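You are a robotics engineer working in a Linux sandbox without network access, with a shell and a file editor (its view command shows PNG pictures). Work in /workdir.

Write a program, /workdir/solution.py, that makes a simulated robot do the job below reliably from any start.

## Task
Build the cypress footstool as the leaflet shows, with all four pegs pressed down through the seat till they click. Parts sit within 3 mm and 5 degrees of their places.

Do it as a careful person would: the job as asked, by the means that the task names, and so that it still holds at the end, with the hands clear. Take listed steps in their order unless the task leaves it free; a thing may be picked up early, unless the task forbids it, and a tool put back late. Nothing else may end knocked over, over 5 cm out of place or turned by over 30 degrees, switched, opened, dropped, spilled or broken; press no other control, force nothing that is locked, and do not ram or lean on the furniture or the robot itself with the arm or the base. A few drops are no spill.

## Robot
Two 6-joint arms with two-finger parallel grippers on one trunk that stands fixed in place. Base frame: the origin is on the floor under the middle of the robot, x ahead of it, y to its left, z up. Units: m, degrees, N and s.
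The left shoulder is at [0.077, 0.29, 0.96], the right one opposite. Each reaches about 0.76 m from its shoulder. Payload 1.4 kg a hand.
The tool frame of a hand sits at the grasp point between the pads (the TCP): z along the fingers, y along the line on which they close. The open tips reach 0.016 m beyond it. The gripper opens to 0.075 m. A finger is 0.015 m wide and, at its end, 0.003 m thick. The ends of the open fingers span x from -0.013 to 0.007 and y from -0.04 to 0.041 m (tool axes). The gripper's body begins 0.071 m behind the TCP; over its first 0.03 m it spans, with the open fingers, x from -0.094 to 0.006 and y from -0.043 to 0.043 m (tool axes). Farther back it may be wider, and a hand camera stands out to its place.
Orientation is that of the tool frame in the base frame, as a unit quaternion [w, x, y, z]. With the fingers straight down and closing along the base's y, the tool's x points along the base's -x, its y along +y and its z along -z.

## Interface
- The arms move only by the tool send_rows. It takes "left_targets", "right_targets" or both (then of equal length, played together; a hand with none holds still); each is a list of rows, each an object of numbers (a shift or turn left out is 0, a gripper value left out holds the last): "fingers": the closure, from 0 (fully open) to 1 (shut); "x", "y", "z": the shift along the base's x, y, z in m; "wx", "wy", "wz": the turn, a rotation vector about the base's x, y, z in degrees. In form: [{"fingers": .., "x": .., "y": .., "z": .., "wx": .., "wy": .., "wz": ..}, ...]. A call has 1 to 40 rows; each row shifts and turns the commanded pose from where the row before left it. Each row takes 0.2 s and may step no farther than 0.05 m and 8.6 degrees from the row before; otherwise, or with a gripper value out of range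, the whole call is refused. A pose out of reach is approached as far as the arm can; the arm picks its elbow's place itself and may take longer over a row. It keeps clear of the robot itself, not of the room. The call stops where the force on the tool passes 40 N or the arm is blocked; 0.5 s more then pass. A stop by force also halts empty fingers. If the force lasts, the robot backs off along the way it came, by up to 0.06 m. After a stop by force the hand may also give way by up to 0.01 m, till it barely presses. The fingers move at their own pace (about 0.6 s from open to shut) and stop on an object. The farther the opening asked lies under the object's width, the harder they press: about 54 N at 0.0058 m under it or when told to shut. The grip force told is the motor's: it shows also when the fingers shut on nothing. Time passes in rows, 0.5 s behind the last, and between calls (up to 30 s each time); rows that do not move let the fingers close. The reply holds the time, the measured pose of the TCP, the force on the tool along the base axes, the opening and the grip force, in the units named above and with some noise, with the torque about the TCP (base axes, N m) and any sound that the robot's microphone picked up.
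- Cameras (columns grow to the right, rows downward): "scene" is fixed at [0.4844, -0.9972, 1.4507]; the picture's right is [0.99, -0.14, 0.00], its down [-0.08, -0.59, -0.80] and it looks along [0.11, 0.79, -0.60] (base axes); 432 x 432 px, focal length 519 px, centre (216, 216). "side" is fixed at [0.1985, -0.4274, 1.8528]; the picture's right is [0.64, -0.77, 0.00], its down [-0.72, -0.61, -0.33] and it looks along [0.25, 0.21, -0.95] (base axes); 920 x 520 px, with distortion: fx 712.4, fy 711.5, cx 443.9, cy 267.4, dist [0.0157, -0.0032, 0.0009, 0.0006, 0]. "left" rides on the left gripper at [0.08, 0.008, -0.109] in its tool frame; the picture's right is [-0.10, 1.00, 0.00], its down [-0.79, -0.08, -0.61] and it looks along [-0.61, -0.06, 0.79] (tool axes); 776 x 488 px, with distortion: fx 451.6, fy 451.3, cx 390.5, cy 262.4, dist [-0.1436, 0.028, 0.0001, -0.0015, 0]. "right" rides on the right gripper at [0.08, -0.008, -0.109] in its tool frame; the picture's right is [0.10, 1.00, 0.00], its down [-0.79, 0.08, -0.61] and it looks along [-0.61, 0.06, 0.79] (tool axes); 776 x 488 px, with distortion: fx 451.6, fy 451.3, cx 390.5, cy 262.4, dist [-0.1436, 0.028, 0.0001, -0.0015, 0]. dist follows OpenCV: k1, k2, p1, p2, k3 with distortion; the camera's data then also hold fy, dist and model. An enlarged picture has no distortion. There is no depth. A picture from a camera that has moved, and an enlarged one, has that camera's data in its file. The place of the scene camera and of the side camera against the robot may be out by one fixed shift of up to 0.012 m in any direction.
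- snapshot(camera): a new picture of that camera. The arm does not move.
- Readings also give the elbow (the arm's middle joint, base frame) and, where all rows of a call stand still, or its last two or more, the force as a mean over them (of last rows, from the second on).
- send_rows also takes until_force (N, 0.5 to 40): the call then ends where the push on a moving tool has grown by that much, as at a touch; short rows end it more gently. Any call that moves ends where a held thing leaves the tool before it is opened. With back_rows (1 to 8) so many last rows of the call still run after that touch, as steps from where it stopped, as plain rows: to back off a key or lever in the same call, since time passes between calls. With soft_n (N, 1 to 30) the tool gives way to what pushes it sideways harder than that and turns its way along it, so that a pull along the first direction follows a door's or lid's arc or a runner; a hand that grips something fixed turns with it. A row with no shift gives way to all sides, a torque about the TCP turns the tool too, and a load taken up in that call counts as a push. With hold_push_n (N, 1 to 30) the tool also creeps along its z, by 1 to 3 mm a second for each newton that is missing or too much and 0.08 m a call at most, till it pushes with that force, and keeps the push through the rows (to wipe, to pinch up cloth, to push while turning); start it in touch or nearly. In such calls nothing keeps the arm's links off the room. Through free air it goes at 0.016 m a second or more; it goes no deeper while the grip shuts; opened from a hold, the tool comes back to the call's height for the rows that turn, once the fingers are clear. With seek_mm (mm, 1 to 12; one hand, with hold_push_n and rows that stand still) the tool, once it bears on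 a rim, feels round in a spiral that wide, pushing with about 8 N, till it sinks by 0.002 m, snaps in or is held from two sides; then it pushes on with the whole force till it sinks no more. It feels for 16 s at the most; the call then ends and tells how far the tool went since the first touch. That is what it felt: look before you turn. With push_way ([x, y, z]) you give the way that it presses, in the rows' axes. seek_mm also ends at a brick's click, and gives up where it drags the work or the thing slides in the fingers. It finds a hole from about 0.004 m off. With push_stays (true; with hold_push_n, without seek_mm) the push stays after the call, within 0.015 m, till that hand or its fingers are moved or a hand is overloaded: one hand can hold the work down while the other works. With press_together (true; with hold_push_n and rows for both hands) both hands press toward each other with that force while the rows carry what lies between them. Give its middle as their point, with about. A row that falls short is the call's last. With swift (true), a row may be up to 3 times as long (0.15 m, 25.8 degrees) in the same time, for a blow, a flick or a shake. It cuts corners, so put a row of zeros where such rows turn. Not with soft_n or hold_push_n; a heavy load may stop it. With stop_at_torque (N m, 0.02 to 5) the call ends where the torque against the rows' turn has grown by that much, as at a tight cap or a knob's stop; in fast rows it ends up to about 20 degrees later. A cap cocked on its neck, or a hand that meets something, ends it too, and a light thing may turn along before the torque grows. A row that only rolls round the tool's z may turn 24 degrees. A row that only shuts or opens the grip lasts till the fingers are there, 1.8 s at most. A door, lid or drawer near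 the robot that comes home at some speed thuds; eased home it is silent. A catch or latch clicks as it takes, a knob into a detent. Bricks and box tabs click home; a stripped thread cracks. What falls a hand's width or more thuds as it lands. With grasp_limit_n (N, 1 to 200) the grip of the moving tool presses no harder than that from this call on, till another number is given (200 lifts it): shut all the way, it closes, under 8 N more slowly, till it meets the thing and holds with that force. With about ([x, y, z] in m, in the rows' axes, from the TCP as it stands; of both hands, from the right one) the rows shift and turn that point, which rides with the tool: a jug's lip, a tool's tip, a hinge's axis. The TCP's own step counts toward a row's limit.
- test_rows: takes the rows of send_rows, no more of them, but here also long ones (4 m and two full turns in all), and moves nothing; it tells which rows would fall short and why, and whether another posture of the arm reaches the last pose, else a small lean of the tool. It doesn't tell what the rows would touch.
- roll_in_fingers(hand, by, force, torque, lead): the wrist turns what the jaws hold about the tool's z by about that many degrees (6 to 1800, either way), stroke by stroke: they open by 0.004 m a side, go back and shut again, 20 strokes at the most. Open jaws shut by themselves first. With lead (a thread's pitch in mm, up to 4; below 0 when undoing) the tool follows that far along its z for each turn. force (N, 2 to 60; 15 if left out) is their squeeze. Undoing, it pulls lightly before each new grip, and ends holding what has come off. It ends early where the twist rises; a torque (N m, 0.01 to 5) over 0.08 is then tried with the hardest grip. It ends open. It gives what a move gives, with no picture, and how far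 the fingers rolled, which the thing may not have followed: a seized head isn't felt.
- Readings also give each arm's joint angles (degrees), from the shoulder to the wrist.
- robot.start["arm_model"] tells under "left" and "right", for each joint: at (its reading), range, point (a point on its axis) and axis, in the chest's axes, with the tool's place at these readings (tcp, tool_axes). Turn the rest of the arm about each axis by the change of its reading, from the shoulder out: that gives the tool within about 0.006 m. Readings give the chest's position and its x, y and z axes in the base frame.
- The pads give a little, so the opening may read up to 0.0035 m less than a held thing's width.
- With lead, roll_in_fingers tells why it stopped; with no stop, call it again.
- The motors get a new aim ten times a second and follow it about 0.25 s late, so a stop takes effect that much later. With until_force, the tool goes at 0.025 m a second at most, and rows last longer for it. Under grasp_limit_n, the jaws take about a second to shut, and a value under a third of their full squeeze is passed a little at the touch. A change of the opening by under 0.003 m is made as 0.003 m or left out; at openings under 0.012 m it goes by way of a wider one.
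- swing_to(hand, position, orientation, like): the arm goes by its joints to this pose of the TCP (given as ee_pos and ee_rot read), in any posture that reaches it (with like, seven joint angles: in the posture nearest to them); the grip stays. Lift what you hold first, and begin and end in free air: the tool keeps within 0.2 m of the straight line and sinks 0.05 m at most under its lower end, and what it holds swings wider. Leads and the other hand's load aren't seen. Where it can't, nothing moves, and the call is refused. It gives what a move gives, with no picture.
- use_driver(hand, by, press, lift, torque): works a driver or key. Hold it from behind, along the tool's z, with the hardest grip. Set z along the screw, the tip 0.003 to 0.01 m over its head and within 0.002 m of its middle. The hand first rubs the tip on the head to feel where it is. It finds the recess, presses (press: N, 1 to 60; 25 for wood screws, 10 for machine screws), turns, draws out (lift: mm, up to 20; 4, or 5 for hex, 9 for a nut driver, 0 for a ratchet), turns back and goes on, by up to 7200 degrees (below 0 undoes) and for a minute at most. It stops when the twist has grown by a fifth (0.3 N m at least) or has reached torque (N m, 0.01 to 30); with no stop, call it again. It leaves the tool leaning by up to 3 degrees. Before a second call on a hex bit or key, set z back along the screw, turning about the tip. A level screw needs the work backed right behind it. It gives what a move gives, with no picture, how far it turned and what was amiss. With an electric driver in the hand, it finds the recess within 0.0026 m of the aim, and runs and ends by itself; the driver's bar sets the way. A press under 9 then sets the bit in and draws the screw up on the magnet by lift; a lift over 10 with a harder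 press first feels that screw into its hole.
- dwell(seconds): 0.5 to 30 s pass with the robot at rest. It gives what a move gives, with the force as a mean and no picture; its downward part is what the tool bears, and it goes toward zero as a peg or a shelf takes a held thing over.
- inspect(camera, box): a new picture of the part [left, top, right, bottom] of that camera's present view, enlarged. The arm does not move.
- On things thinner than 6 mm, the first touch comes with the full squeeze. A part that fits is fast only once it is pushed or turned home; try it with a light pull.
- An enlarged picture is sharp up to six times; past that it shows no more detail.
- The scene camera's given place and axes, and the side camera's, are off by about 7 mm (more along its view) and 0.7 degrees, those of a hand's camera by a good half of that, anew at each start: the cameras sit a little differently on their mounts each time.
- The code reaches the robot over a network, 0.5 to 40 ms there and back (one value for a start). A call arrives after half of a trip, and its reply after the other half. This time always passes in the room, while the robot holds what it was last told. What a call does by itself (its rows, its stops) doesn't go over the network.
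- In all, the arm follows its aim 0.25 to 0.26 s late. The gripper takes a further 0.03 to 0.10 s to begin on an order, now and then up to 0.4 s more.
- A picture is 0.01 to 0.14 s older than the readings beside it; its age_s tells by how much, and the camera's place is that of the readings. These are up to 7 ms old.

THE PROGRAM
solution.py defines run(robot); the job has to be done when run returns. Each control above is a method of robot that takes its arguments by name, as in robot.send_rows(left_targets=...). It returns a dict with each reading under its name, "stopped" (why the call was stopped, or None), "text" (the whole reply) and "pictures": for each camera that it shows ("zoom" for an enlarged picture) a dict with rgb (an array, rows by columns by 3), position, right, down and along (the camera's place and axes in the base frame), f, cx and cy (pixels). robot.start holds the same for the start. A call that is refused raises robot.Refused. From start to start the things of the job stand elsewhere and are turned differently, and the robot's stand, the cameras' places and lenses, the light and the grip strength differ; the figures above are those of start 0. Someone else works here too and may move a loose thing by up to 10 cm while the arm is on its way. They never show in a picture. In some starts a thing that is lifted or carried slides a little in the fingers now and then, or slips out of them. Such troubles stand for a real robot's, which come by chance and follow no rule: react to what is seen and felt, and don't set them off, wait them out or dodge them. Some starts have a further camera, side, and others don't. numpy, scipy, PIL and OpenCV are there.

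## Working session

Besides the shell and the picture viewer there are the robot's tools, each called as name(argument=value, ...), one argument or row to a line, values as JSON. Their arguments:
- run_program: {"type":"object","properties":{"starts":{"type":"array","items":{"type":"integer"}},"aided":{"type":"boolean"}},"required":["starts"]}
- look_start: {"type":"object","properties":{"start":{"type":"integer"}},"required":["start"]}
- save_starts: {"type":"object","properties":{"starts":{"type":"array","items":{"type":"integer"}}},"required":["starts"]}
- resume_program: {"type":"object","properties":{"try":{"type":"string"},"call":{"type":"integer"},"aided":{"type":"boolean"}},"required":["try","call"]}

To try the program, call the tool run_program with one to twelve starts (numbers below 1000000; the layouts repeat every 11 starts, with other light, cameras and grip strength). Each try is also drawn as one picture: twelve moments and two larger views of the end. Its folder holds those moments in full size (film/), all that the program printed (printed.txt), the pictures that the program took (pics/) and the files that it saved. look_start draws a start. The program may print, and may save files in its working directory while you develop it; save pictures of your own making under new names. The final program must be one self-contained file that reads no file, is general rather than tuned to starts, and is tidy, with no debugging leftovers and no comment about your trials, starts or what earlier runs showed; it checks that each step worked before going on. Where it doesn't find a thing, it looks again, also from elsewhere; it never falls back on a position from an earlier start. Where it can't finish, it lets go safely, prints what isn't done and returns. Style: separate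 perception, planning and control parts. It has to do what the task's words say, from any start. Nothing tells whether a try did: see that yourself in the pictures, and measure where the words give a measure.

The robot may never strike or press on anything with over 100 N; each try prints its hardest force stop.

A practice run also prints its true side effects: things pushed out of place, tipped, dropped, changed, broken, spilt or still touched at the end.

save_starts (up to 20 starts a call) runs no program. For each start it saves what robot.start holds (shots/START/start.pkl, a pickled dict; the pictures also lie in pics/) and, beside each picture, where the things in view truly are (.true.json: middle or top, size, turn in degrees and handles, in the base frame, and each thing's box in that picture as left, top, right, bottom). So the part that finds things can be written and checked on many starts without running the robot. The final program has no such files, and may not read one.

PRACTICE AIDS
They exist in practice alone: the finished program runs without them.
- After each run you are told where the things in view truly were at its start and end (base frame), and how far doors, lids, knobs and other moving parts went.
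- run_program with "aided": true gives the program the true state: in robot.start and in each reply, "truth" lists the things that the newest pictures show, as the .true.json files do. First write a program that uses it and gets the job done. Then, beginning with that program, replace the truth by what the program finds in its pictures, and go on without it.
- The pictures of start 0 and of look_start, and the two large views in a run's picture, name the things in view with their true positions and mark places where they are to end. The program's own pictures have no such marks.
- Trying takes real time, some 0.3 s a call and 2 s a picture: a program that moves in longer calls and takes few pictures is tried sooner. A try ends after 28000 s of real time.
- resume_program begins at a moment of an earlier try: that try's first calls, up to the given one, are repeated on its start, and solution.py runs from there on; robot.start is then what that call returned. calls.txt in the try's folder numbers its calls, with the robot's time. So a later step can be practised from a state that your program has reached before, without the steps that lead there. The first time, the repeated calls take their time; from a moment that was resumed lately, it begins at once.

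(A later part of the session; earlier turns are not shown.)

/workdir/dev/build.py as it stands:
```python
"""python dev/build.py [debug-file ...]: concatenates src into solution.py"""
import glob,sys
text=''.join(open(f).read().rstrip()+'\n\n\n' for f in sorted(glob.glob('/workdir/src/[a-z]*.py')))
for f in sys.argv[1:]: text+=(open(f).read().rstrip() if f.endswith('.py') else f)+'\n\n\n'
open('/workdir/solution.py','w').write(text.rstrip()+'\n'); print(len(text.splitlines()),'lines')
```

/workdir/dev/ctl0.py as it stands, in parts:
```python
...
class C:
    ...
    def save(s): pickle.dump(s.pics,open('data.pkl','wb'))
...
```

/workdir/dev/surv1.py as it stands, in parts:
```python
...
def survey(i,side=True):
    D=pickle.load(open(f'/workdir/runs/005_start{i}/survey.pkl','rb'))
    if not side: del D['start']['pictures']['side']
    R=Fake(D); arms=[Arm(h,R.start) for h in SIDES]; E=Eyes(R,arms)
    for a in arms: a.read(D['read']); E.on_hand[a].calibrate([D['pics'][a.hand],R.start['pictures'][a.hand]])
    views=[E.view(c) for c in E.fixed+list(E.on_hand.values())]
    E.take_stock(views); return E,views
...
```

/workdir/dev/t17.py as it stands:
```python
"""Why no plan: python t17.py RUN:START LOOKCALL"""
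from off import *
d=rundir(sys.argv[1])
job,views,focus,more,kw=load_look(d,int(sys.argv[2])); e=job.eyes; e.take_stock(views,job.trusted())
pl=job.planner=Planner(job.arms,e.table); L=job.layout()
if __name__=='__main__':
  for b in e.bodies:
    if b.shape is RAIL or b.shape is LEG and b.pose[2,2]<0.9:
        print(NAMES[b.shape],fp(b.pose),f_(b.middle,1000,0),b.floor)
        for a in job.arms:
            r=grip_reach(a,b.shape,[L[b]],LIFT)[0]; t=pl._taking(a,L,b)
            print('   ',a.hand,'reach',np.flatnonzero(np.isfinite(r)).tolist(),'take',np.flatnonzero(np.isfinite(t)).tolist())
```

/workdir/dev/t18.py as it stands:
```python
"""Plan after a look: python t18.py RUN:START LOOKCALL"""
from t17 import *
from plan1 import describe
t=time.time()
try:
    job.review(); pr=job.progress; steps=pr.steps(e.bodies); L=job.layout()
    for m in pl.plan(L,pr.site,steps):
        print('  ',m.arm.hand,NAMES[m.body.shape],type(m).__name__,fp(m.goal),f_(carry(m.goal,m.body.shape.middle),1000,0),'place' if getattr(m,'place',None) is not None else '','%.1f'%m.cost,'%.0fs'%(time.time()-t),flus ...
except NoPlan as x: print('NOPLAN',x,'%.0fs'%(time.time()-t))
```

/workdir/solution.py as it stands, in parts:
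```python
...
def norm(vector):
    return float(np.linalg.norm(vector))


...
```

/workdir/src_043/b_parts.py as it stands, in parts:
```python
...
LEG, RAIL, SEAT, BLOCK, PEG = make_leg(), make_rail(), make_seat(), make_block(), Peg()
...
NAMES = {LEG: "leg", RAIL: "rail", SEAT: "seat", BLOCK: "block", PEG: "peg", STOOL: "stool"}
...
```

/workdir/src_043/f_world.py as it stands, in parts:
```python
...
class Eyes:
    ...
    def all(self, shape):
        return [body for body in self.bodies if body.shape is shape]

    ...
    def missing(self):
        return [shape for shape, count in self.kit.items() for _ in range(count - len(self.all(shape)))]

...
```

View /workdir/view/m1.png

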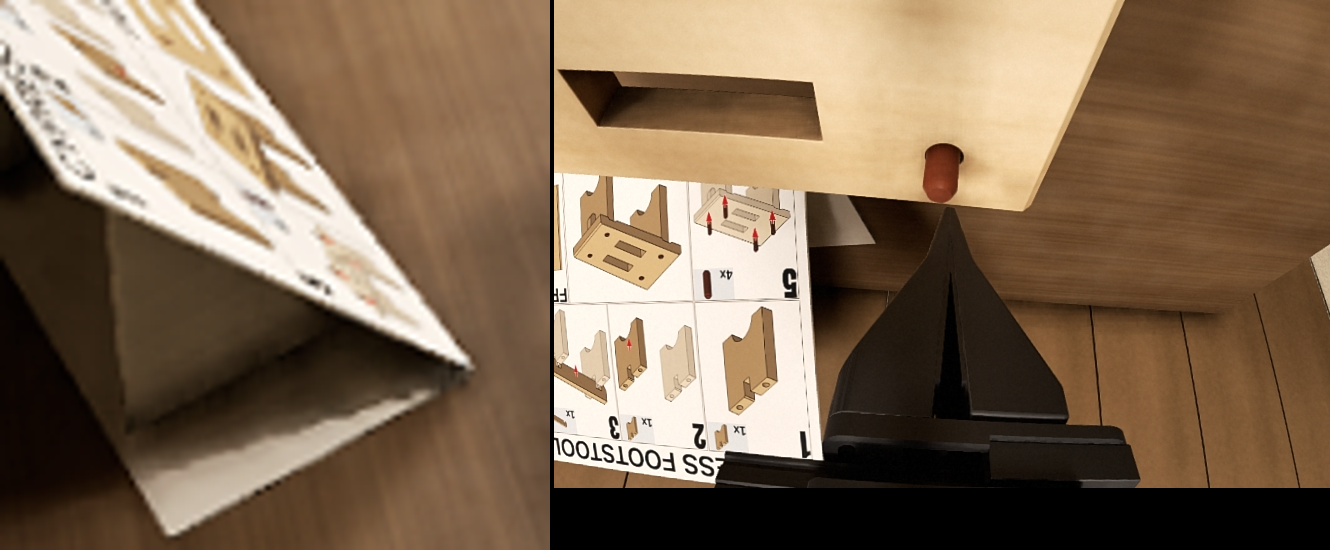

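```bash
cd /workdir; dev/ed <<'E'
sub('g1','''(-0.005, 0.005):  # to keep''','''(-0.0065, 0.0065):  # to keep''')
sub('g1','''PEG_THICK, (0,), 1.6)''','''PEG_THICK, (15,), 1.6)''')
E
python dev/build.py; python - <<'E'
from PIL import Image
im=Image.open('/workdir/runs/044_start165/film/11_725s.png').convert('RGB')
im.crop((230,110,350,230)).resize((600,600),Image.BICUBIC).save('/workdir/view/m2.png')
E
cd dev; export OMP_NUM_THREADS=1; sed -n 20,40p surv1.py; ls ../runs/005_start*/survey.pkl | wc -l; (timeout 250 python t18.py 042:233 212 2>&1 | tail -12) & cat > t25.py <<'E'
from surv1 import *
import sys
for i in map(int,sys.argv[1:]):
  for side in (True,False):
    if not side and 'side' not in pickle.load(open(f'/workdir/runs/005_start{i}/survey.pkl','rb'))['start']['pictures']: continue
    t=time.time(); E,views=survey(i,side)
    print(i,side,'%.0fs'%(time.time()-t),[NAMES[m] for m in E.missing()],sorted(np.round(1000*p.middle).astype(int).tolist() for p in E.all(PEG)),flush=True)
E
timeout 250 python t25.py 0 1 2 3 4 5 6 7 8 9 10 2>&1 | tail -24; wait
```

```text
3199 lines
    cv2.rectangle(im,px(E.table.low),px(E.table.high),(0,255,255),1); return im
if __name__=='__main__':
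  ims=[]; side=sys.argv[1]=='1'
  for i in (map(int,sys.argv[2:]) if len(sys.argv)>2 else [*range(11),16]):
    t0=time.time(); E,views=survey(i,side); dt=time.time()-t0; sup=E.track(views); out=[]; errs=[]
    for b in E.bodies:
        ts=[t for t in truth(i) if NAMES[b.shape] in t['name']]
        d=min([(b.middle-t['centre']) for t in ts],key=norm) if ts else np.zeros(3)
        if ts: errs.append(d)
        out.append('%s%s %.2f/%d'%(NAMES[b.shape][0],'' if norm(d)<0.03 else '!!',*((sup[b].share,sup[b].counts.sum()) if b in sup else (0,0))))
    errs=np.array(errs)*1000
    print(i,'%.0fs'%dt,' '.join(out),'MISSING' if E.missing() else '',[NAMES[s] for s in E.missing()] or '','off',errs.mean(0).round(),errs.std(0).round(1),'edge %.3f'%E.table.low[0])
    ims.append(top_picture(E,views))
    pickle.dump(dict(bodies=[(NAMES[b.shape],b.pose) for b in E.bodies],table=(E.table.low,E.table.high),leaflet=E.leaflet and (E.leaflet.shape.boxes,E.leaflet.pose),errors=[a.errors for a in E.arms]),open(f'/workdir/dev/world{i}.pkl','wb')) if side else 0
  mosaic(ims,4,f'view/m{1 if side else 2}.png',range(len(ims)),1.0)
12
   left leg Move [460.8 59.3 740.0] y104.6 t0.0 [461 59 806] place 1.0 0s
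   right rail Move [430.0 -270.0 740.0] y120.0 t0.0 [430 -270 762]  1.3 3s
   left rail Move [482.2 -22.9 822.0] y104.6 t0.0 [482 -23 844] place 1.8 3s
   left seat Move [482.2 -22.9 868.0] y104.6 t0.0 [482 -23 879] place 1.1 4s
   left peg Move [505.3 71.0 899.0] y-90.4 t180.0 [505 71 899] place 1.4 5s
   right peg Move [548.1 -93.6 899.0] y89.6 t180.0 [548 -94 899] place 1.6 5s
   right peg Move [459.1 -116.8 899.0] y89.6 t0.0 [459 -117 899] place 1.4 5s
   left peg Move [416.2 47.7 899.0] y29.6 t0.0 [416 48 899] place 1.8 6s
0 True 12s [] [[313, -396, 746], [348, -302, 746], [382, 178, 746], [492, 228, 746]]
0 False 9s [] [[305, -385, 746], [339, -291, 746], [369, 190, 746], [479, 241, 746]]
1 True 14s [] [[310, 114, 746], [338, -15, 746], [399, -25, 746], [406, 28, 746]]
1 False 13s [] [[309, 110, 746], [336, -20, 746], [397, -31, 746], [406, 23, 746]]
2 True 12s [] [[399, 0, 746], [402, -157, 746], [458, -5, 746], [543, 148, 746]]
2 False 10s [] [[388, -14, 746], [392, -171, 746], [448, -20, 746], [532, 134, 746]]
3 True 13s [] [[328, 197, 746], [360, -106, 746], [387, 5, 746], [465, 35, 746]]
3 False 12s [] [[336, 188, 746], [366, -115, 746], [394, -4, 746], [472, 25, 746]]
4 True 13s [] [[479, -40, 746], [481, 230, 746], [527, 118, 746], [658, -185, 746]]
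4 False 11s [] [[472, -38, 746], [472, 232, 746], [519, 120, 746], [653, -182, 746]]
5 True 13s [] [[347, 38, 746], [372, 91, 746], [403, 311, 746], [462, 93, 746]]
5 False 11s [] [[352, 38, 746], [377, 90, 746], [411, 310, 746], [467, 91, 746]]
6 True 14s [] [[353, 87, 746], [417, 381, 746], [430, 502, 746], [433, 279, 746]]
6 False 15s [] [[340, 80, 746], [407, 374, 746], [422, 271, 746], [422, 494, 746]]
7 True 12s [] [[308, 240, 746], [379, 98, 746], [386, -28, 746], [502, -87, 746]]
7 False 12s [] [[315, 241, 746], [386, 99, 746], [393, -27, 746], [510, -86, 746]]
8 True 12s [] [[323, 239, 746], [356, 162, 746], [406, 49, 746], [482, 229, 746]]
8 False 10s [] [[325, 231, 746], [357, 155, 746], [406, 41, 746], [484, 220, 746]]
9 True 11s [] [[305, 112, 746], [375, -51, 746], [387, 39, 746], [407, 290, 746]]
9 False 12s [] [[315, 118, 746], [385, -45, 746], [397, 46, 746], [417, 297, 746]]
```

View /workdir/view/m2.png

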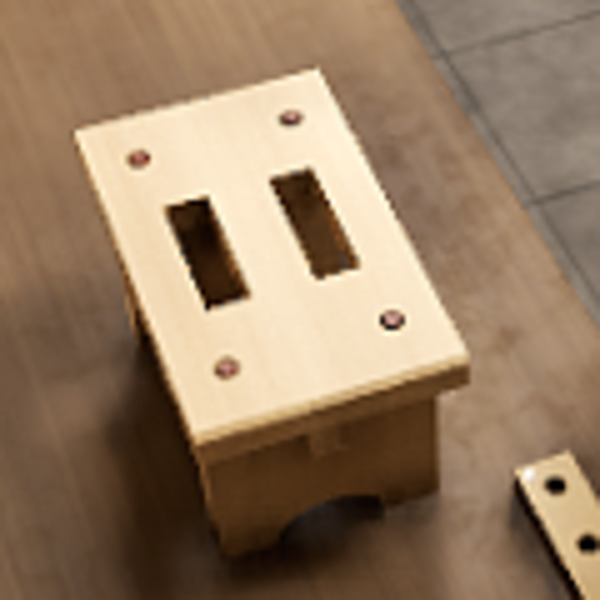

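```bash
cd /workdir; cp -r src src_045; cp solution.py solution_045.py.bak; grep -c "Dbg\|SCEN" solution.py
```

```text
0
```

run_program(
  starts=[175,176,177,178,179,180,181,182,183,184,185,186],
  aided=false,
)

```text
start 175: the program ran to its end; ended at 578 s after 406 calls; force stops 0; side effects: none; picture: runs/045_start175/film.png
truly, at the start (base frame, m): footstool leg middle [0.521, 0.057, 0.806], turned -98.0 degrees; footstool leg middle [0.422, -0.21, 0.806], turned -88.0 degrees; footstool rail middle [0.588, -0.306, 0.762], turned 120.0 degrees; footstool seat middle [0.606, 0.213, 0.751], turned 170.0 degrees; cherry peg middle [0.388, 0.178, 0.746], turned 103.0 degrees; cherry peg middle [0.403, 0.287, 0.746], turned -136.0 degrees; cherry peg middle [0.312, 0.377, 0.746], turned 170.0 degrees; cherry peg middle [0.406, 0.007, 0.746], turned 15.0 degrees
truly, at the end (base frame, m): footstool leg middle [0.439, -0.28, 0.806], turned -75.0 degrees; footstool leg middle [0.396, -0.117, 0.806], turned -75.0 degrees; footstool rail middle [0.417, -0.199, 0.845], turned -75.0 degrees; footstool seat middle [0.417, -0.199, 0.879], turned 105.0 degrees; cherry peg middle [0.394, -0.292, 0.871], turned -122.0 degrees; cherry peg middle [0.351, -0.128, 0.871], turned 70.0 degrees; cherry peg middle [0.441, -0.105, 0.871], turned -62.0 degrees; cherry peg middle [0.483, -0.269, 0.871], turned -111.0 degrees
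Looking again: the leg is not where it was expected.
Looking again: the peg is not where it was expected.
The stool is built, and all four pegs have clicked home.

start 176: the program ran to its end; ended at 611 s after 426 calls; force stops 0; side effects: none; picture: runs/045_start176/film.png
truly, at the start (base frame, m): footstool leg middle [0.507, -0.158, 0.806], turned -99.0 degrees; footstool leg middle [0.439, -0.446, 0.806], turned -51.0 degrees; footstool rail middle [0.505, -0.261, 0.762], turned -29.0 degrees; footstool seat middle [0.512, 0.029, 0.751], turned 97.0 degrees; cherry peg middle [0.489, 0.239, 0.746], turned -110.0 degrees; cherry peg middle [0.348, -0.292, 0.746], turned 176.0 degrees; cherry peg middle [0.38, 0.189, 0.746], turned -16.0 degrees; cherry peg middle [0.313, -0.385, 0.746], turned -15.0 degrees
truly, at the end (base frame, m): footstool leg middle [0.497, -0.453, 0.806], turned -90.0 degrees; footstool leg middle [0.498, -0.283, 0.806], turned -90.0 degrees; footstool rail middle [0.497, -0.368, 0.845], turned 90.0 degrees; footstool seat middle [0.497, -0.368, 0.879], turned -90.0 degrees; cherry peg middle [0.452, -0.283, 0.871], turned 129.0 degrees; cherry peg middle [0.451, -0.453, 0.871], turned -92.0 degrees; cherry peg middle [0.543, -0.453, 0.871], turned -151.0 degrees; cherry peg middle [0.544, -0.284, 0.871], turned -135.0 degrees
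Looking again: the peg was not between the fingers.
The stool is built, and all four pegs have clicked home.

start 177: the program ran to its end; ended at 610 s after 414 calls; force stops 0; side effects: none; picture: runs/045_start177/film.png
truly, at the start (base frame, m): footstool leg middle [0.555, 0.005, 0.806], turned -65.0 degrees; footstool leg middle [0.406, -0.234, 0.806], turned -65.0 degrees; footstool rail middle [0.429, -0.13, 0.762], turned -15.0 degrees; footstool seat middle [0.592, 0.203, 0.751], turned -142.0 degrees; cherry peg middle [0.315, 0.118, 0.746], turned -3.0 degrees; cherry peg middle [0.403, -0.021, 0.746], turned -53.0 degrees; cherry peg middle [0.343, -0.011, 0.746], turned 114.0 degrees; cherry peg middle [0.411, 0.032, 0.746], turned 50.0 degrees
truly, at the end (base frame, m): footstool leg middle [0.548, -0.267, 0.806], turned -14.0 degrees; footstool leg middle [0.383, -0.227, 0.806], turned -14.0 degrees; footstool rail middle [0.465, -0.247, 0.845], turned -14.0 degrees; footstool seat middle [0.465, -0.247, 0.879], turned 166.0 degrees; cherry peg middle [0.537, -0.312, 0.871], turned -138.0 degrees; cherry peg middle [0.559, -0.222, 0.871], turned -75.0 degrees; cherry peg middle [0.394, -0.182, 0.871], turned 149.0 degrees; cherry peg middle [0.372, -0.271, 0.871], turned -123.0 degrees
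Looking again: the seat slipped out of the fingers.
Looking again: the seat is not where it was expected.
Looking again: the peg slipped out of the fingers.
The stool is built, and all four pegs have clicked home.

start 178: the program ran to its end; ended at 573 s after 409 calls; force stops 0; side effects: none; picture: runs/045_start178/film.png
truly, at the start (base frame, m): footstool leg middle [0.593, 0.04, 0.806], turned -109.0 degrees; footstool leg middle [0.504, -0.146, 0.806], turned -62.0 degrees; footstool rail middle [0.586, -0.267, 0.762], turned -155.0 degrees; footstool seat middle [0.556, 0.342, 0.751], turned -45.0 degrees; cherry peg middle [0.538, 0.145, 0.746], turned 24.0 degrees; cherry peg middle [0.394, -0.002, 0.746], turned -38.0 degrees; cherry peg middle [0.453, -0.008, 0.746], turned -53.0 degrees; cherry peg middle [0.396, -0.159, 0.746], turned -46.0 degrees
truly, at the end (base frame, m): footstool leg middle [0.48, 0.083, 0.806], turned -105.0 degrees; footstool leg middle [0.436, -0.081, 0.806], turned -105.0 degrees; footstool rail middle [0.458, 0.001, 0.845], turned -105.0 degrees; footstool seat middle [0.458, 0.001, 0.879], turned -105.0 degrees; cherry peg middle [0.525, 0.071, 0.871], turned 48.0 degrees; cherry peg middle [0.392, -0.069, 0.871], turned 165.0 degrees; cherry peg middle [0.436, 0.095, 0.871], turned 121.0 degrees; cherry peg middle [0.481, -0.093, 0.871], turned -90.0 degrees
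The stool is built, and all four pegs have clicked home.

start 179: the program ran to its end; ended at 535 s after 372 calls; force stops 0; side effects: none; picture: runs/045_start179/film.png
truly, at the start (base frame, m): footstool leg middle [0.561, -0.024, 0.806], turned -87.0 degrees; footstool leg middle [0.398, -0.339, 0.806], turned -77.0 degrees; footstool rail middle [0.583, -0.178, 0.762], turned -25.0 degrees; footstool seat middle [0.493, 0.227, 0.751], turned 109.0 degrees; cherry peg middle [0.464, 0.042, 0.746], turned -87.0 degrees; cherry peg middle [0.387, 0.012, 0.746], turned -161.0 degrees; cherry peg middle [0.36, -0.098, 0.746], turned -13.0 degrees; cherry peg middle [0.327, 0.204, 0.746], turned -13.0 degrees
truly, at the end (base frame, m): footstool leg middle [0.45, -0.244, 0.806], turned -74.0 degrees; footstool leg middle [0.495, -0.409, 0.806], turned -75.0 degrees; footstool rail middle [0.473, -0.326, 0.845], turned -75.0 degrees; footstool seat middle [0.473, -0.327, 0.879], turned 105.0 degrees; cherry peg middle [0.451, -0.421, 0.871], turned -121.0 degrees; cherry peg middle [0.54, -0.397, 0.871], turned -120.0 degrees; cherry peg middle [0.495, -0.232, 0.871], turned 90.0 degrees; cherry peg middle [0.406, -0.257, 0.871], turned 126.0 degrees
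The stool is built, and all four pegs have clicked home.

start 180: the program ran to its end; ended at 670 s after 469 calls; force stops 0; side effects: none; picture: runs/045_start180/film.png
truly, at the start (base frame, m): footstool leg middle [0.609, -0.03, 0.806], turned -61.0 degrees; footstool leg middle [0.461, -0.398, 0.806], turned -93.0 degrees; footstool rail middle [0.486, -0.144, 0.762], turned -160.0 degrees; footstool seat middle [0.693, 0.19, 0.751], turned -112.0 degrees; cherry peg middle [0.478, 0.222, 0.746], turned 13.0 degrees; cherry peg middle [0.524, 0.11, 0.746], turned 15.0 degrees; cherry peg middle [0.477, -0.048, 0.746], turned -76.0 degrees; cherry peg middle [0.655, -0.192, 0.746], turned 56.0 degrees
truly, at the end (base frame, m): footstool leg middle [0.463, -0.405, 0.806], turned -105.0 degrees; footstool leg middle [0.507, -0.241, 0.806], turned -105.0 degrees; footstool rail middle [0.485, -0.322, 0.845], turned -105.0 degrees; footstool seat middle [0.485, -0.323, 0.879], turned -105.0 degrees; cherry peg middle [0.463, -0.229, 0.871], turned 137.0 degrees; cherry peg middle [0.507, -0.417, 0.871], turned -120.0 degrees; cherry peg middle [0.552, -0.253, 0.871], turned 147.0 degrees; cherry peg middle [0.419, -0.393, 0.871], turned -151.0 degrees
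The stool is built, and all four pegs have clicked home.

start 181: the program ran to its end; ended at 543 s after 377 calls; force stops 0; side effects: none; picture: runs/045_start181/film.png
truly, at the start (base frame, m): footstool leg middle [0.559, 0.034, 0.806], turned -86.0 degrees; footstool leg middle [0.402, -0.251, 0.806], turned -67.0 degrees; footstool rail middle [0.606, -0.113, 0.762], turned 143.0 degrees; footstool seat middle [0.564, 0.271, 0.751], turned 81.0 degrees; cherry peg middle [0.471, 0.086, 0.746], turned -57.0 degrees; cherry peg middle [0.357, 0.032, 0.746], turned 174.0 degrees; cherry peg middle [0.382, 0.084, 0.746], turned -62.0 degrees; cherry peg middle [0.413, 0.304, 0.746], turned 171.0 degrees
truly, at the end (base frame, m): footstool leg middle [0.404, -0.099, 0.806], turned -60.0 degrees; footstool leg middle [0.49, -0.245, 0.806], turned -60.0 degrees; footstool rail middle [0.447, -0.172, 0.845], turned 120.0 degrees; footstool seat middle [0.447, -0.172, 0.879], turned -60.0 degrees; cherry peg middle [0.45, -0.268, 0.871], turned -105.0 degrees; cherry peg middle [0.364, -0.122, 0.871], turned 166.0 degrees; cherry peg middle [0.529, -0.222, 0.871], turned -103.0 degrees; cherry peg middle [0.444, -0.076, 0.871], turned 92.0 degrees
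The stool is built, and all four pegs have clicked home.

start 182: the program ran to its end; ended at 299 s after 147 calls; force stops 0; side effects: none; picture: runs/045_start182/film.png
truly, at the start (base frame, m): footstool leg middle [0.576, 0.153, 0.806], turned -79.0 degrees; footstool leg middle [0.576, -0.06, 0.806], turned -80.0 degrees; footstool rail middle [0.491, -0.221, 0.762], turned -167.0 degrees; footstool seat middle [0.619, 0.396, 0.751], turned 137.0 degrees; cherry peg middle [0.437, 0.272, 0.746], turned 163.0 degrees; cherry peg middle [0.356, 0.081, 0.746], turned 122.0 degrees; cherry peg middle [0.435, 0.494, 0.746], turned 144.0 degrees; cherry peg middle [0.421, 0.375, 0.746], turned -106.0 degrees
truly, at the end (base frame, m): footstool leg middle [0.477, 0.057, 0.806], turned -90.0 degrees; footstool leg middle [0.472, -0.038, 0.751], turned 94.0 degrees; footstool rail middle [0.351, -0.046, 0.854], turned -172.0 degrees; footstool seat middle [0.619, 0.396, 0.751], turned 137.0 degrees; cherry peg middle [0.437, 0.272, 0.746], turned 163.0 degrees; cherry peg middle [0.356, 0.081, 0.746], turned 122.0 degrees; cherry peg middle [0.435, 0.494, 0.746], turned 144.0 degrees; cherry peg middle [0.421, 0.375, 0.746], turned -106.0 degrees
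Looking again: the rail slipped out of the fingers.
Looking again: the rail slipped out of the fingers.
Looking again: no hand can bring the leg to its place.
Looking again: there is no place to build that the arms can serve.
Looking again: there is no place to build that the arms can serve.
Giving up: there is no place to build that the arms can serve.
Not done: the first leg, the second leg, the rail, the seat, 4 of the 4 pegs.

start 183: the program ran to its end; ended at 565 s after 386 calls; force stops 0; side effects: none; picture: runs/045_start183/film.png
truly, at the start (base frame, m): footstool leg middle [0.54, 0.049, 0.806], turned -119.0 degrees; footstool leg middle [0.469, -0.248, 0.806], turned -91.0 degrees; footstool rail middle [0.505, -0.387, 0.762], turned -17.0 degrees; footstool seat middle [0.613, 0.226, 0.751], turned -178.0 degrees; cherry peg middle [0.315, 0.247, 0.746], turned -144.0 degrees; cherry peg middle [0.386, 0.105, 0.746], turned -38.0 degrees; cherry peg middle [0.509, -0.079, 0.746], turned 160.0 degrees; cherry peg middle [0.393, -0.02, 0.746], turned 146.0 degrees
truly, at the end (base frame, m): footstool leg middle [0.406, -0.094, 0.806], turned -75.0 degrees; footstool leg middle [0.451, -0.258, 0.806], turned -75.0 degrees; footstool rail middle [0.428, -0.176, 0.845], turned 105.0 degrees; footstool seat middle [0.428, -0.176, 0.879], turned 105.0 degrees; cherry peg middle [0.451, -0.082, 0.871], turned 151.0 degrees; cherry peg middle [0.495, -0.246, 0.871], turned -107.0 degrees; cherry peg middle [0.406, -0.27, 0.871], turned -35.0 degrees; cherry peg middle [0.362, -0.106, 0.871], turned 66.0 degrees
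The stool is built, and all four pegs have clicked home.

start 184: the program ran to its end; ended at 531 s after 366 calls; force stops 0; side effects: none; picture: runs/045_start184/film.png
truly, at the start (base frame, m): footstool leg middle [0.522, 0.123, 0.806], turned -91.0 degrees; footstool leg middle [0.496, -0.175, 0.806], turned -105.0 degrees; footstool rail middle [0.574, 0.019, 0.762], turned -168.0 degrees; footstool seat middle [0.663, 0.288, 0.751], turned -157.0 degrees; cherry peg middle [0.476, 0.226, 0.746], turned -14.0 degrees; cherry peg middle [0.318, 0.235, 0.746], turned -35.0 degrees; cherry peg middle [0.401, 0.047, 0.746], turned -136.0 degrees; cherry peg middle [0.35, 0.159, 0.746], turned -145.0 degrees
truly, at the end (base frame, m): footstool leg middle [0.417, -0.094, 0.806], turned -75.0 degrees; footstool leg middle [0.46, -0.258, 0.806], turned -75.0 degrees; footstool rail middle [0.438, -0.176, 0.845], turned -75.0 degrees; footstool seat middle [0.439, -0.176, 0.879], turned 105.0 degrees; cherry peg middle [0.372, -0.106, 0.871], turned -150.0 degrees; cherry peg middle [0.416, -0.27, 0.871], turned -101.0 degrees; cherry peg middle [0.461, -0.082, 0.871], turned 150.0 degrees; cherry peg middle [0.504, -0.246, 0.871], turned -91.0 degrees
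Looking again: the peg was not between the fingers.
The stool is built, and all four pegs have clicked home.

start 185: the program ran to its end; ended at 570 s after 379 calls; force stops 0; side effects: none; picture: runs/045_start185/film.png
truly, at the start (base frame, m): footstool leg middle [0.536, 0.069, 0.806], turned -85.0 degrees; footstool leg middle [0.39, -0.169, 0.806], turned -70.0 degrees; footstool rail middle [0.562, -0.226, 0.762], turned -68.0 degrees; footstool seat middle [0.662, 0.282, 0.751], turned -37.0 degrees; cherry peg middle [0.323, 0.106, 0.746], turned -146.0 degrees; cherry peg middle [0.425, 0.284, 0.746], turned -6.0 degrees; cherry peg middle [0.404, 0.034, 0.746], turned -62.0 degrees; cherry peg middle [0.392, -0.056, 0.746], turned -132.0 degrees
truly, at the end (base frame, m): footstool leg middle [0.436, -0.048, 0.806], turned -105.0 degrees; footstool leg middle [0.391, -0.211, 0.806], turned -105.0 degrees; footstool rail middle [0.414, -0.129, 0.845], turned 75.0 degrees; footstool seat middle [0.414, -0.129, 0.879], turned -105.0 degrees; cherry peg middle [0.347, -0.199, 0.871], turned -120.0 degrees; cherry peg middle [0.391, -0.036, 0.871], turned 77.0 degrees; cherry peg middle [0.436, -0.223, 0.871], turned 176.0 degrees; cherry peg middle [0.48, -0.06, 0.871], turned 62.0 degrees
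Looking again: the peg slipped out of the fingers.
The stool is built, and all four pegs have clicked home.

start 186: the program ran to its end; ended at 529 s after 370 calls; force stops 0; side effects: none; picture: runs/045_start186/film.png
truly, at the start (base frame, m): footstool leg middle [0.521, 0.057, 0.806], turned -98.0 degrees; footstool leg middle [0.422, -0.21, 0.806], turned -88.0 degrees; footstool rail middle [0.588, -0.306, 0.762], turned 120.0 degrees; footstool seat middle [0.606, 0.213, 0.751], turned 170.0 degrees; cherry peg middle [0.388, 0.178, 0.746], turned 103.0 degrees; cherry peg middle [0.403, 0.287, 0.746], turned -136.0 degrees; cherry peg middle [0.312, 0.377, 0.746], turned 170.0 degrees; cherry peg middle [0.406, 0.007, 0.746], turned 15.0 degrees
truly, at the end (base frame, m): footstool leg middle [0.401, -0.12, 0.806], turned -75.0 degrees; footstool leg middle [0.445, -0.284, 0.806], turned -75.0 degrees; footstool rail middle [0.423, -0.202, 0.845], turned -75.0 degrees; footstool seat middle [0.422, -0.202, 0.879], turned 105.0 degrees; cherry peg middle [0.401, -0.296, 0.871], turned -116.0 degrees; cherry peg middle [0.356, -0.133, 0.871], turned 177.0 degrees; cherry peg middle [0.445, -0.108, 0.871], turned 120.0 degrees; cherry peg middle [0.49, -0.272, 0.871], turned -105.0 degrees
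The stool is built, and all four pegs have clicked home.
```

```bash
cd /workdir; cmp solution.py solution_045.py.bak && echo same; python - <<'E'
import numpy as np
R={
175:([(.439,-.28,-75),(.396,-.117,-75)],(.417,-.199,-75),(.417,-.199,105),[(.394,-.292),(.351,-.128),(.441,-.105),(.483,-.269)]),
176:([(.497,-.453,-90),(.498,-.283,-90)],(.497,-.368,90),(.497,-.368,-90),[(.452,-.283),(.451,-.453),(.543,-.453),(.544,-.284)]),
177:([(.548,-.267,-14),(.383,-.227,-14)],(.465,-.247,-14),(.465,-.247,166),[(.537,-.312),(.559,-.222),(.394,-.182),(.372,-.271)]),
178:([(.48,.083,-105),(.436,-.081,-105)],(.458,.001,-105),(.458,.001,-105),[(.525,.071),(.392,-.069),(.436,.095),(.481,-.093)]),
179:([(.45,-.244,-74),(.495,-.409,-75)],(.473,-.326,-75),(.473,-.327,105),[(.451,-.421),(.54,-.397),(.495,-.232),(.406,-.257)]),
180:([(.463,-.405,-105),(.507,-.241,-105)],(.485,-.322,-105),(.485,-.323,-105),[(.463,-.229),(.507,-.417),(.552,-.253),(.419,-.393)]),
181:([(.404,-.099,-60),(.49,-.245,-60)],(.447,-.172,120),(.447,-.172,-60),[(.45,-.268),(.364,-.122),(.529,-.222),(.444,-.076)]),
183:([(.406,-.094,-75),(.451,-.258,-75)],(.428,-.176,105),(.428,-.176,105),[(.451,-.082),(.495,-.246),(.406,-.27),(.362,-.106)]),
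184:([(.417,-.094,-75),(.46,-.258,-75)],(.438,-.176,-75),(.439,-.176,105),[(.372,-.106),(.416,-.27),(.461,-.082),(.504,-.246)]),
185:([(.436,-.048,-105),(.391,-.211,-105)],(.414,-.129,75),(.414,-.129,-105),[(.347,-.199),(.391,-.036),(.436,-.223),(.48,-.06)]),
186:([(.401,-.12,-75),(.445,-.284,-75)],(.423,-.202,-75),(.422,-.202,105),[(.401,-.296),(.356,-.133),(.445,-.108),(.49,-.272)])}
for k,(legs,rail,seat,pegs) in R.items():
    a=np.radians(seat[2]); M=np.array([[np.cos(a),np.sin(a)],[-np.sin(a),np.cos(a)]])
    loc=lambda p:np.abs(M@(np.array(p[:2])-seat[:2]))*1000
    e=[np.linalg.norm(loc(l)-(85,0)) for l in legs]+[np.linalg.norm(loc(rail))]+[np.linalg.norm(loc(p)-(85,46)) for p in pegs]
    print(k,'worst mm %.1f'%max(e),'deg',max(abs((p[2]-seat[2]+90)%180-90) for p in legs+[rail]))
from PIL import Image, ImageDraw
import glob
ds=sorted(glob.glob('runs/045_start*'))
o=Image.new('RGB',(6*260,2*260))
for k,d in enumerate(ds):
    im=Image.open(sorted(glob.glob(d+'/film/*.png'))[-1]).convert('RGB').crop((120,0,520,400)).resize((260,260))
    o.paste(im,((k%6)*260,(k//6)*260)); ImageDraw.Draw(o).text(((k%6)*260+4,(k//6)*260+4),d[-3:],fill='yellow')
o.save('view/m1.png')
E
```

```text
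same
175 worst mm 1.6 deg 0
176 worst mm 1.4 deg 0
177 worst mm 1.0 deg 0
178 worst mm 0.6 deg 0
179 worst mm 1.3 deg 1
180 worst mm 1.0 deg 0
181 worst mm 0.9 deg 0
183 worst mm 1.0 deg 0
184 worst mm 1.4 deg 0
185 worst mm 1.3 deg 0
186 worst mm 1.6 deg 0
```

View /workdir/view/m1.png

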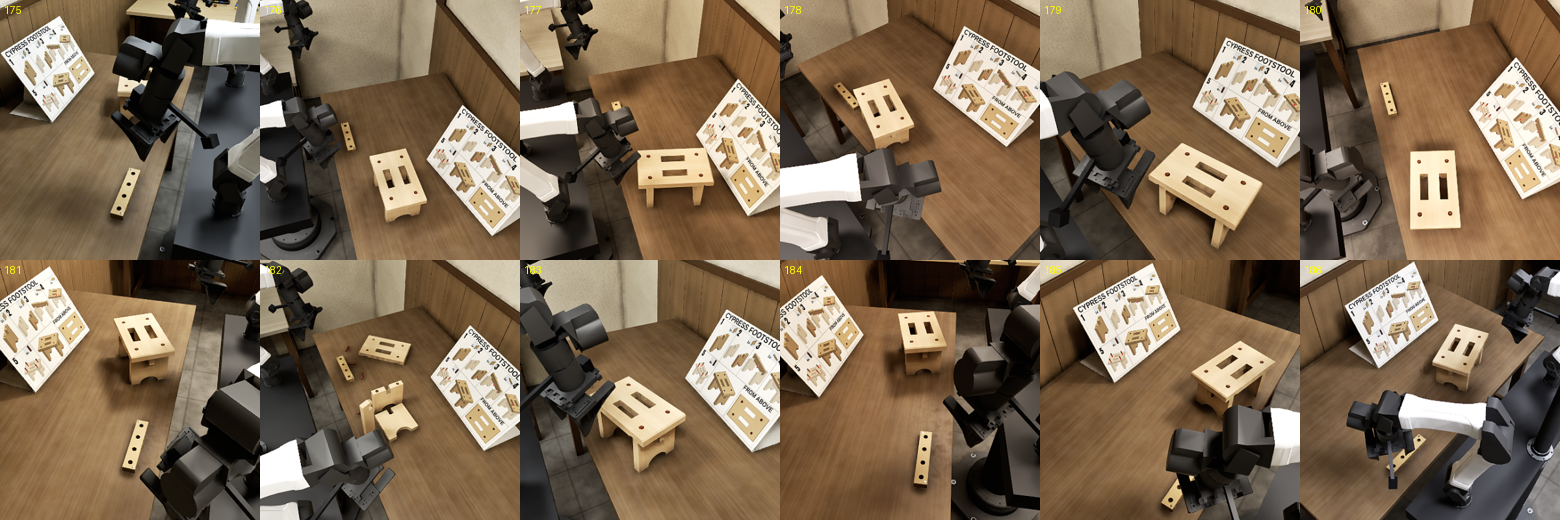

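View /workdir/runs/045_start182/film.png

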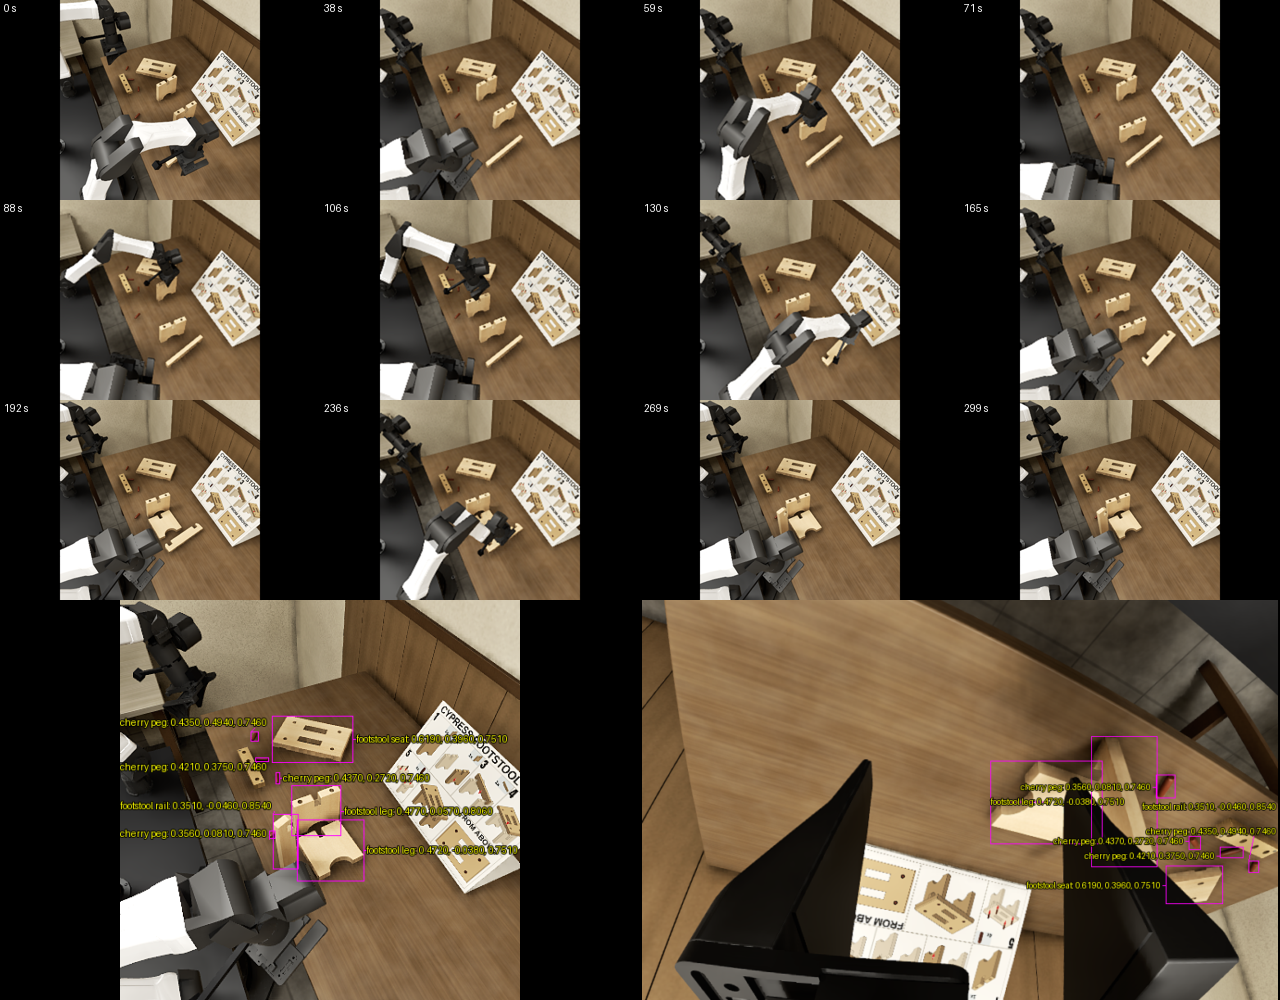

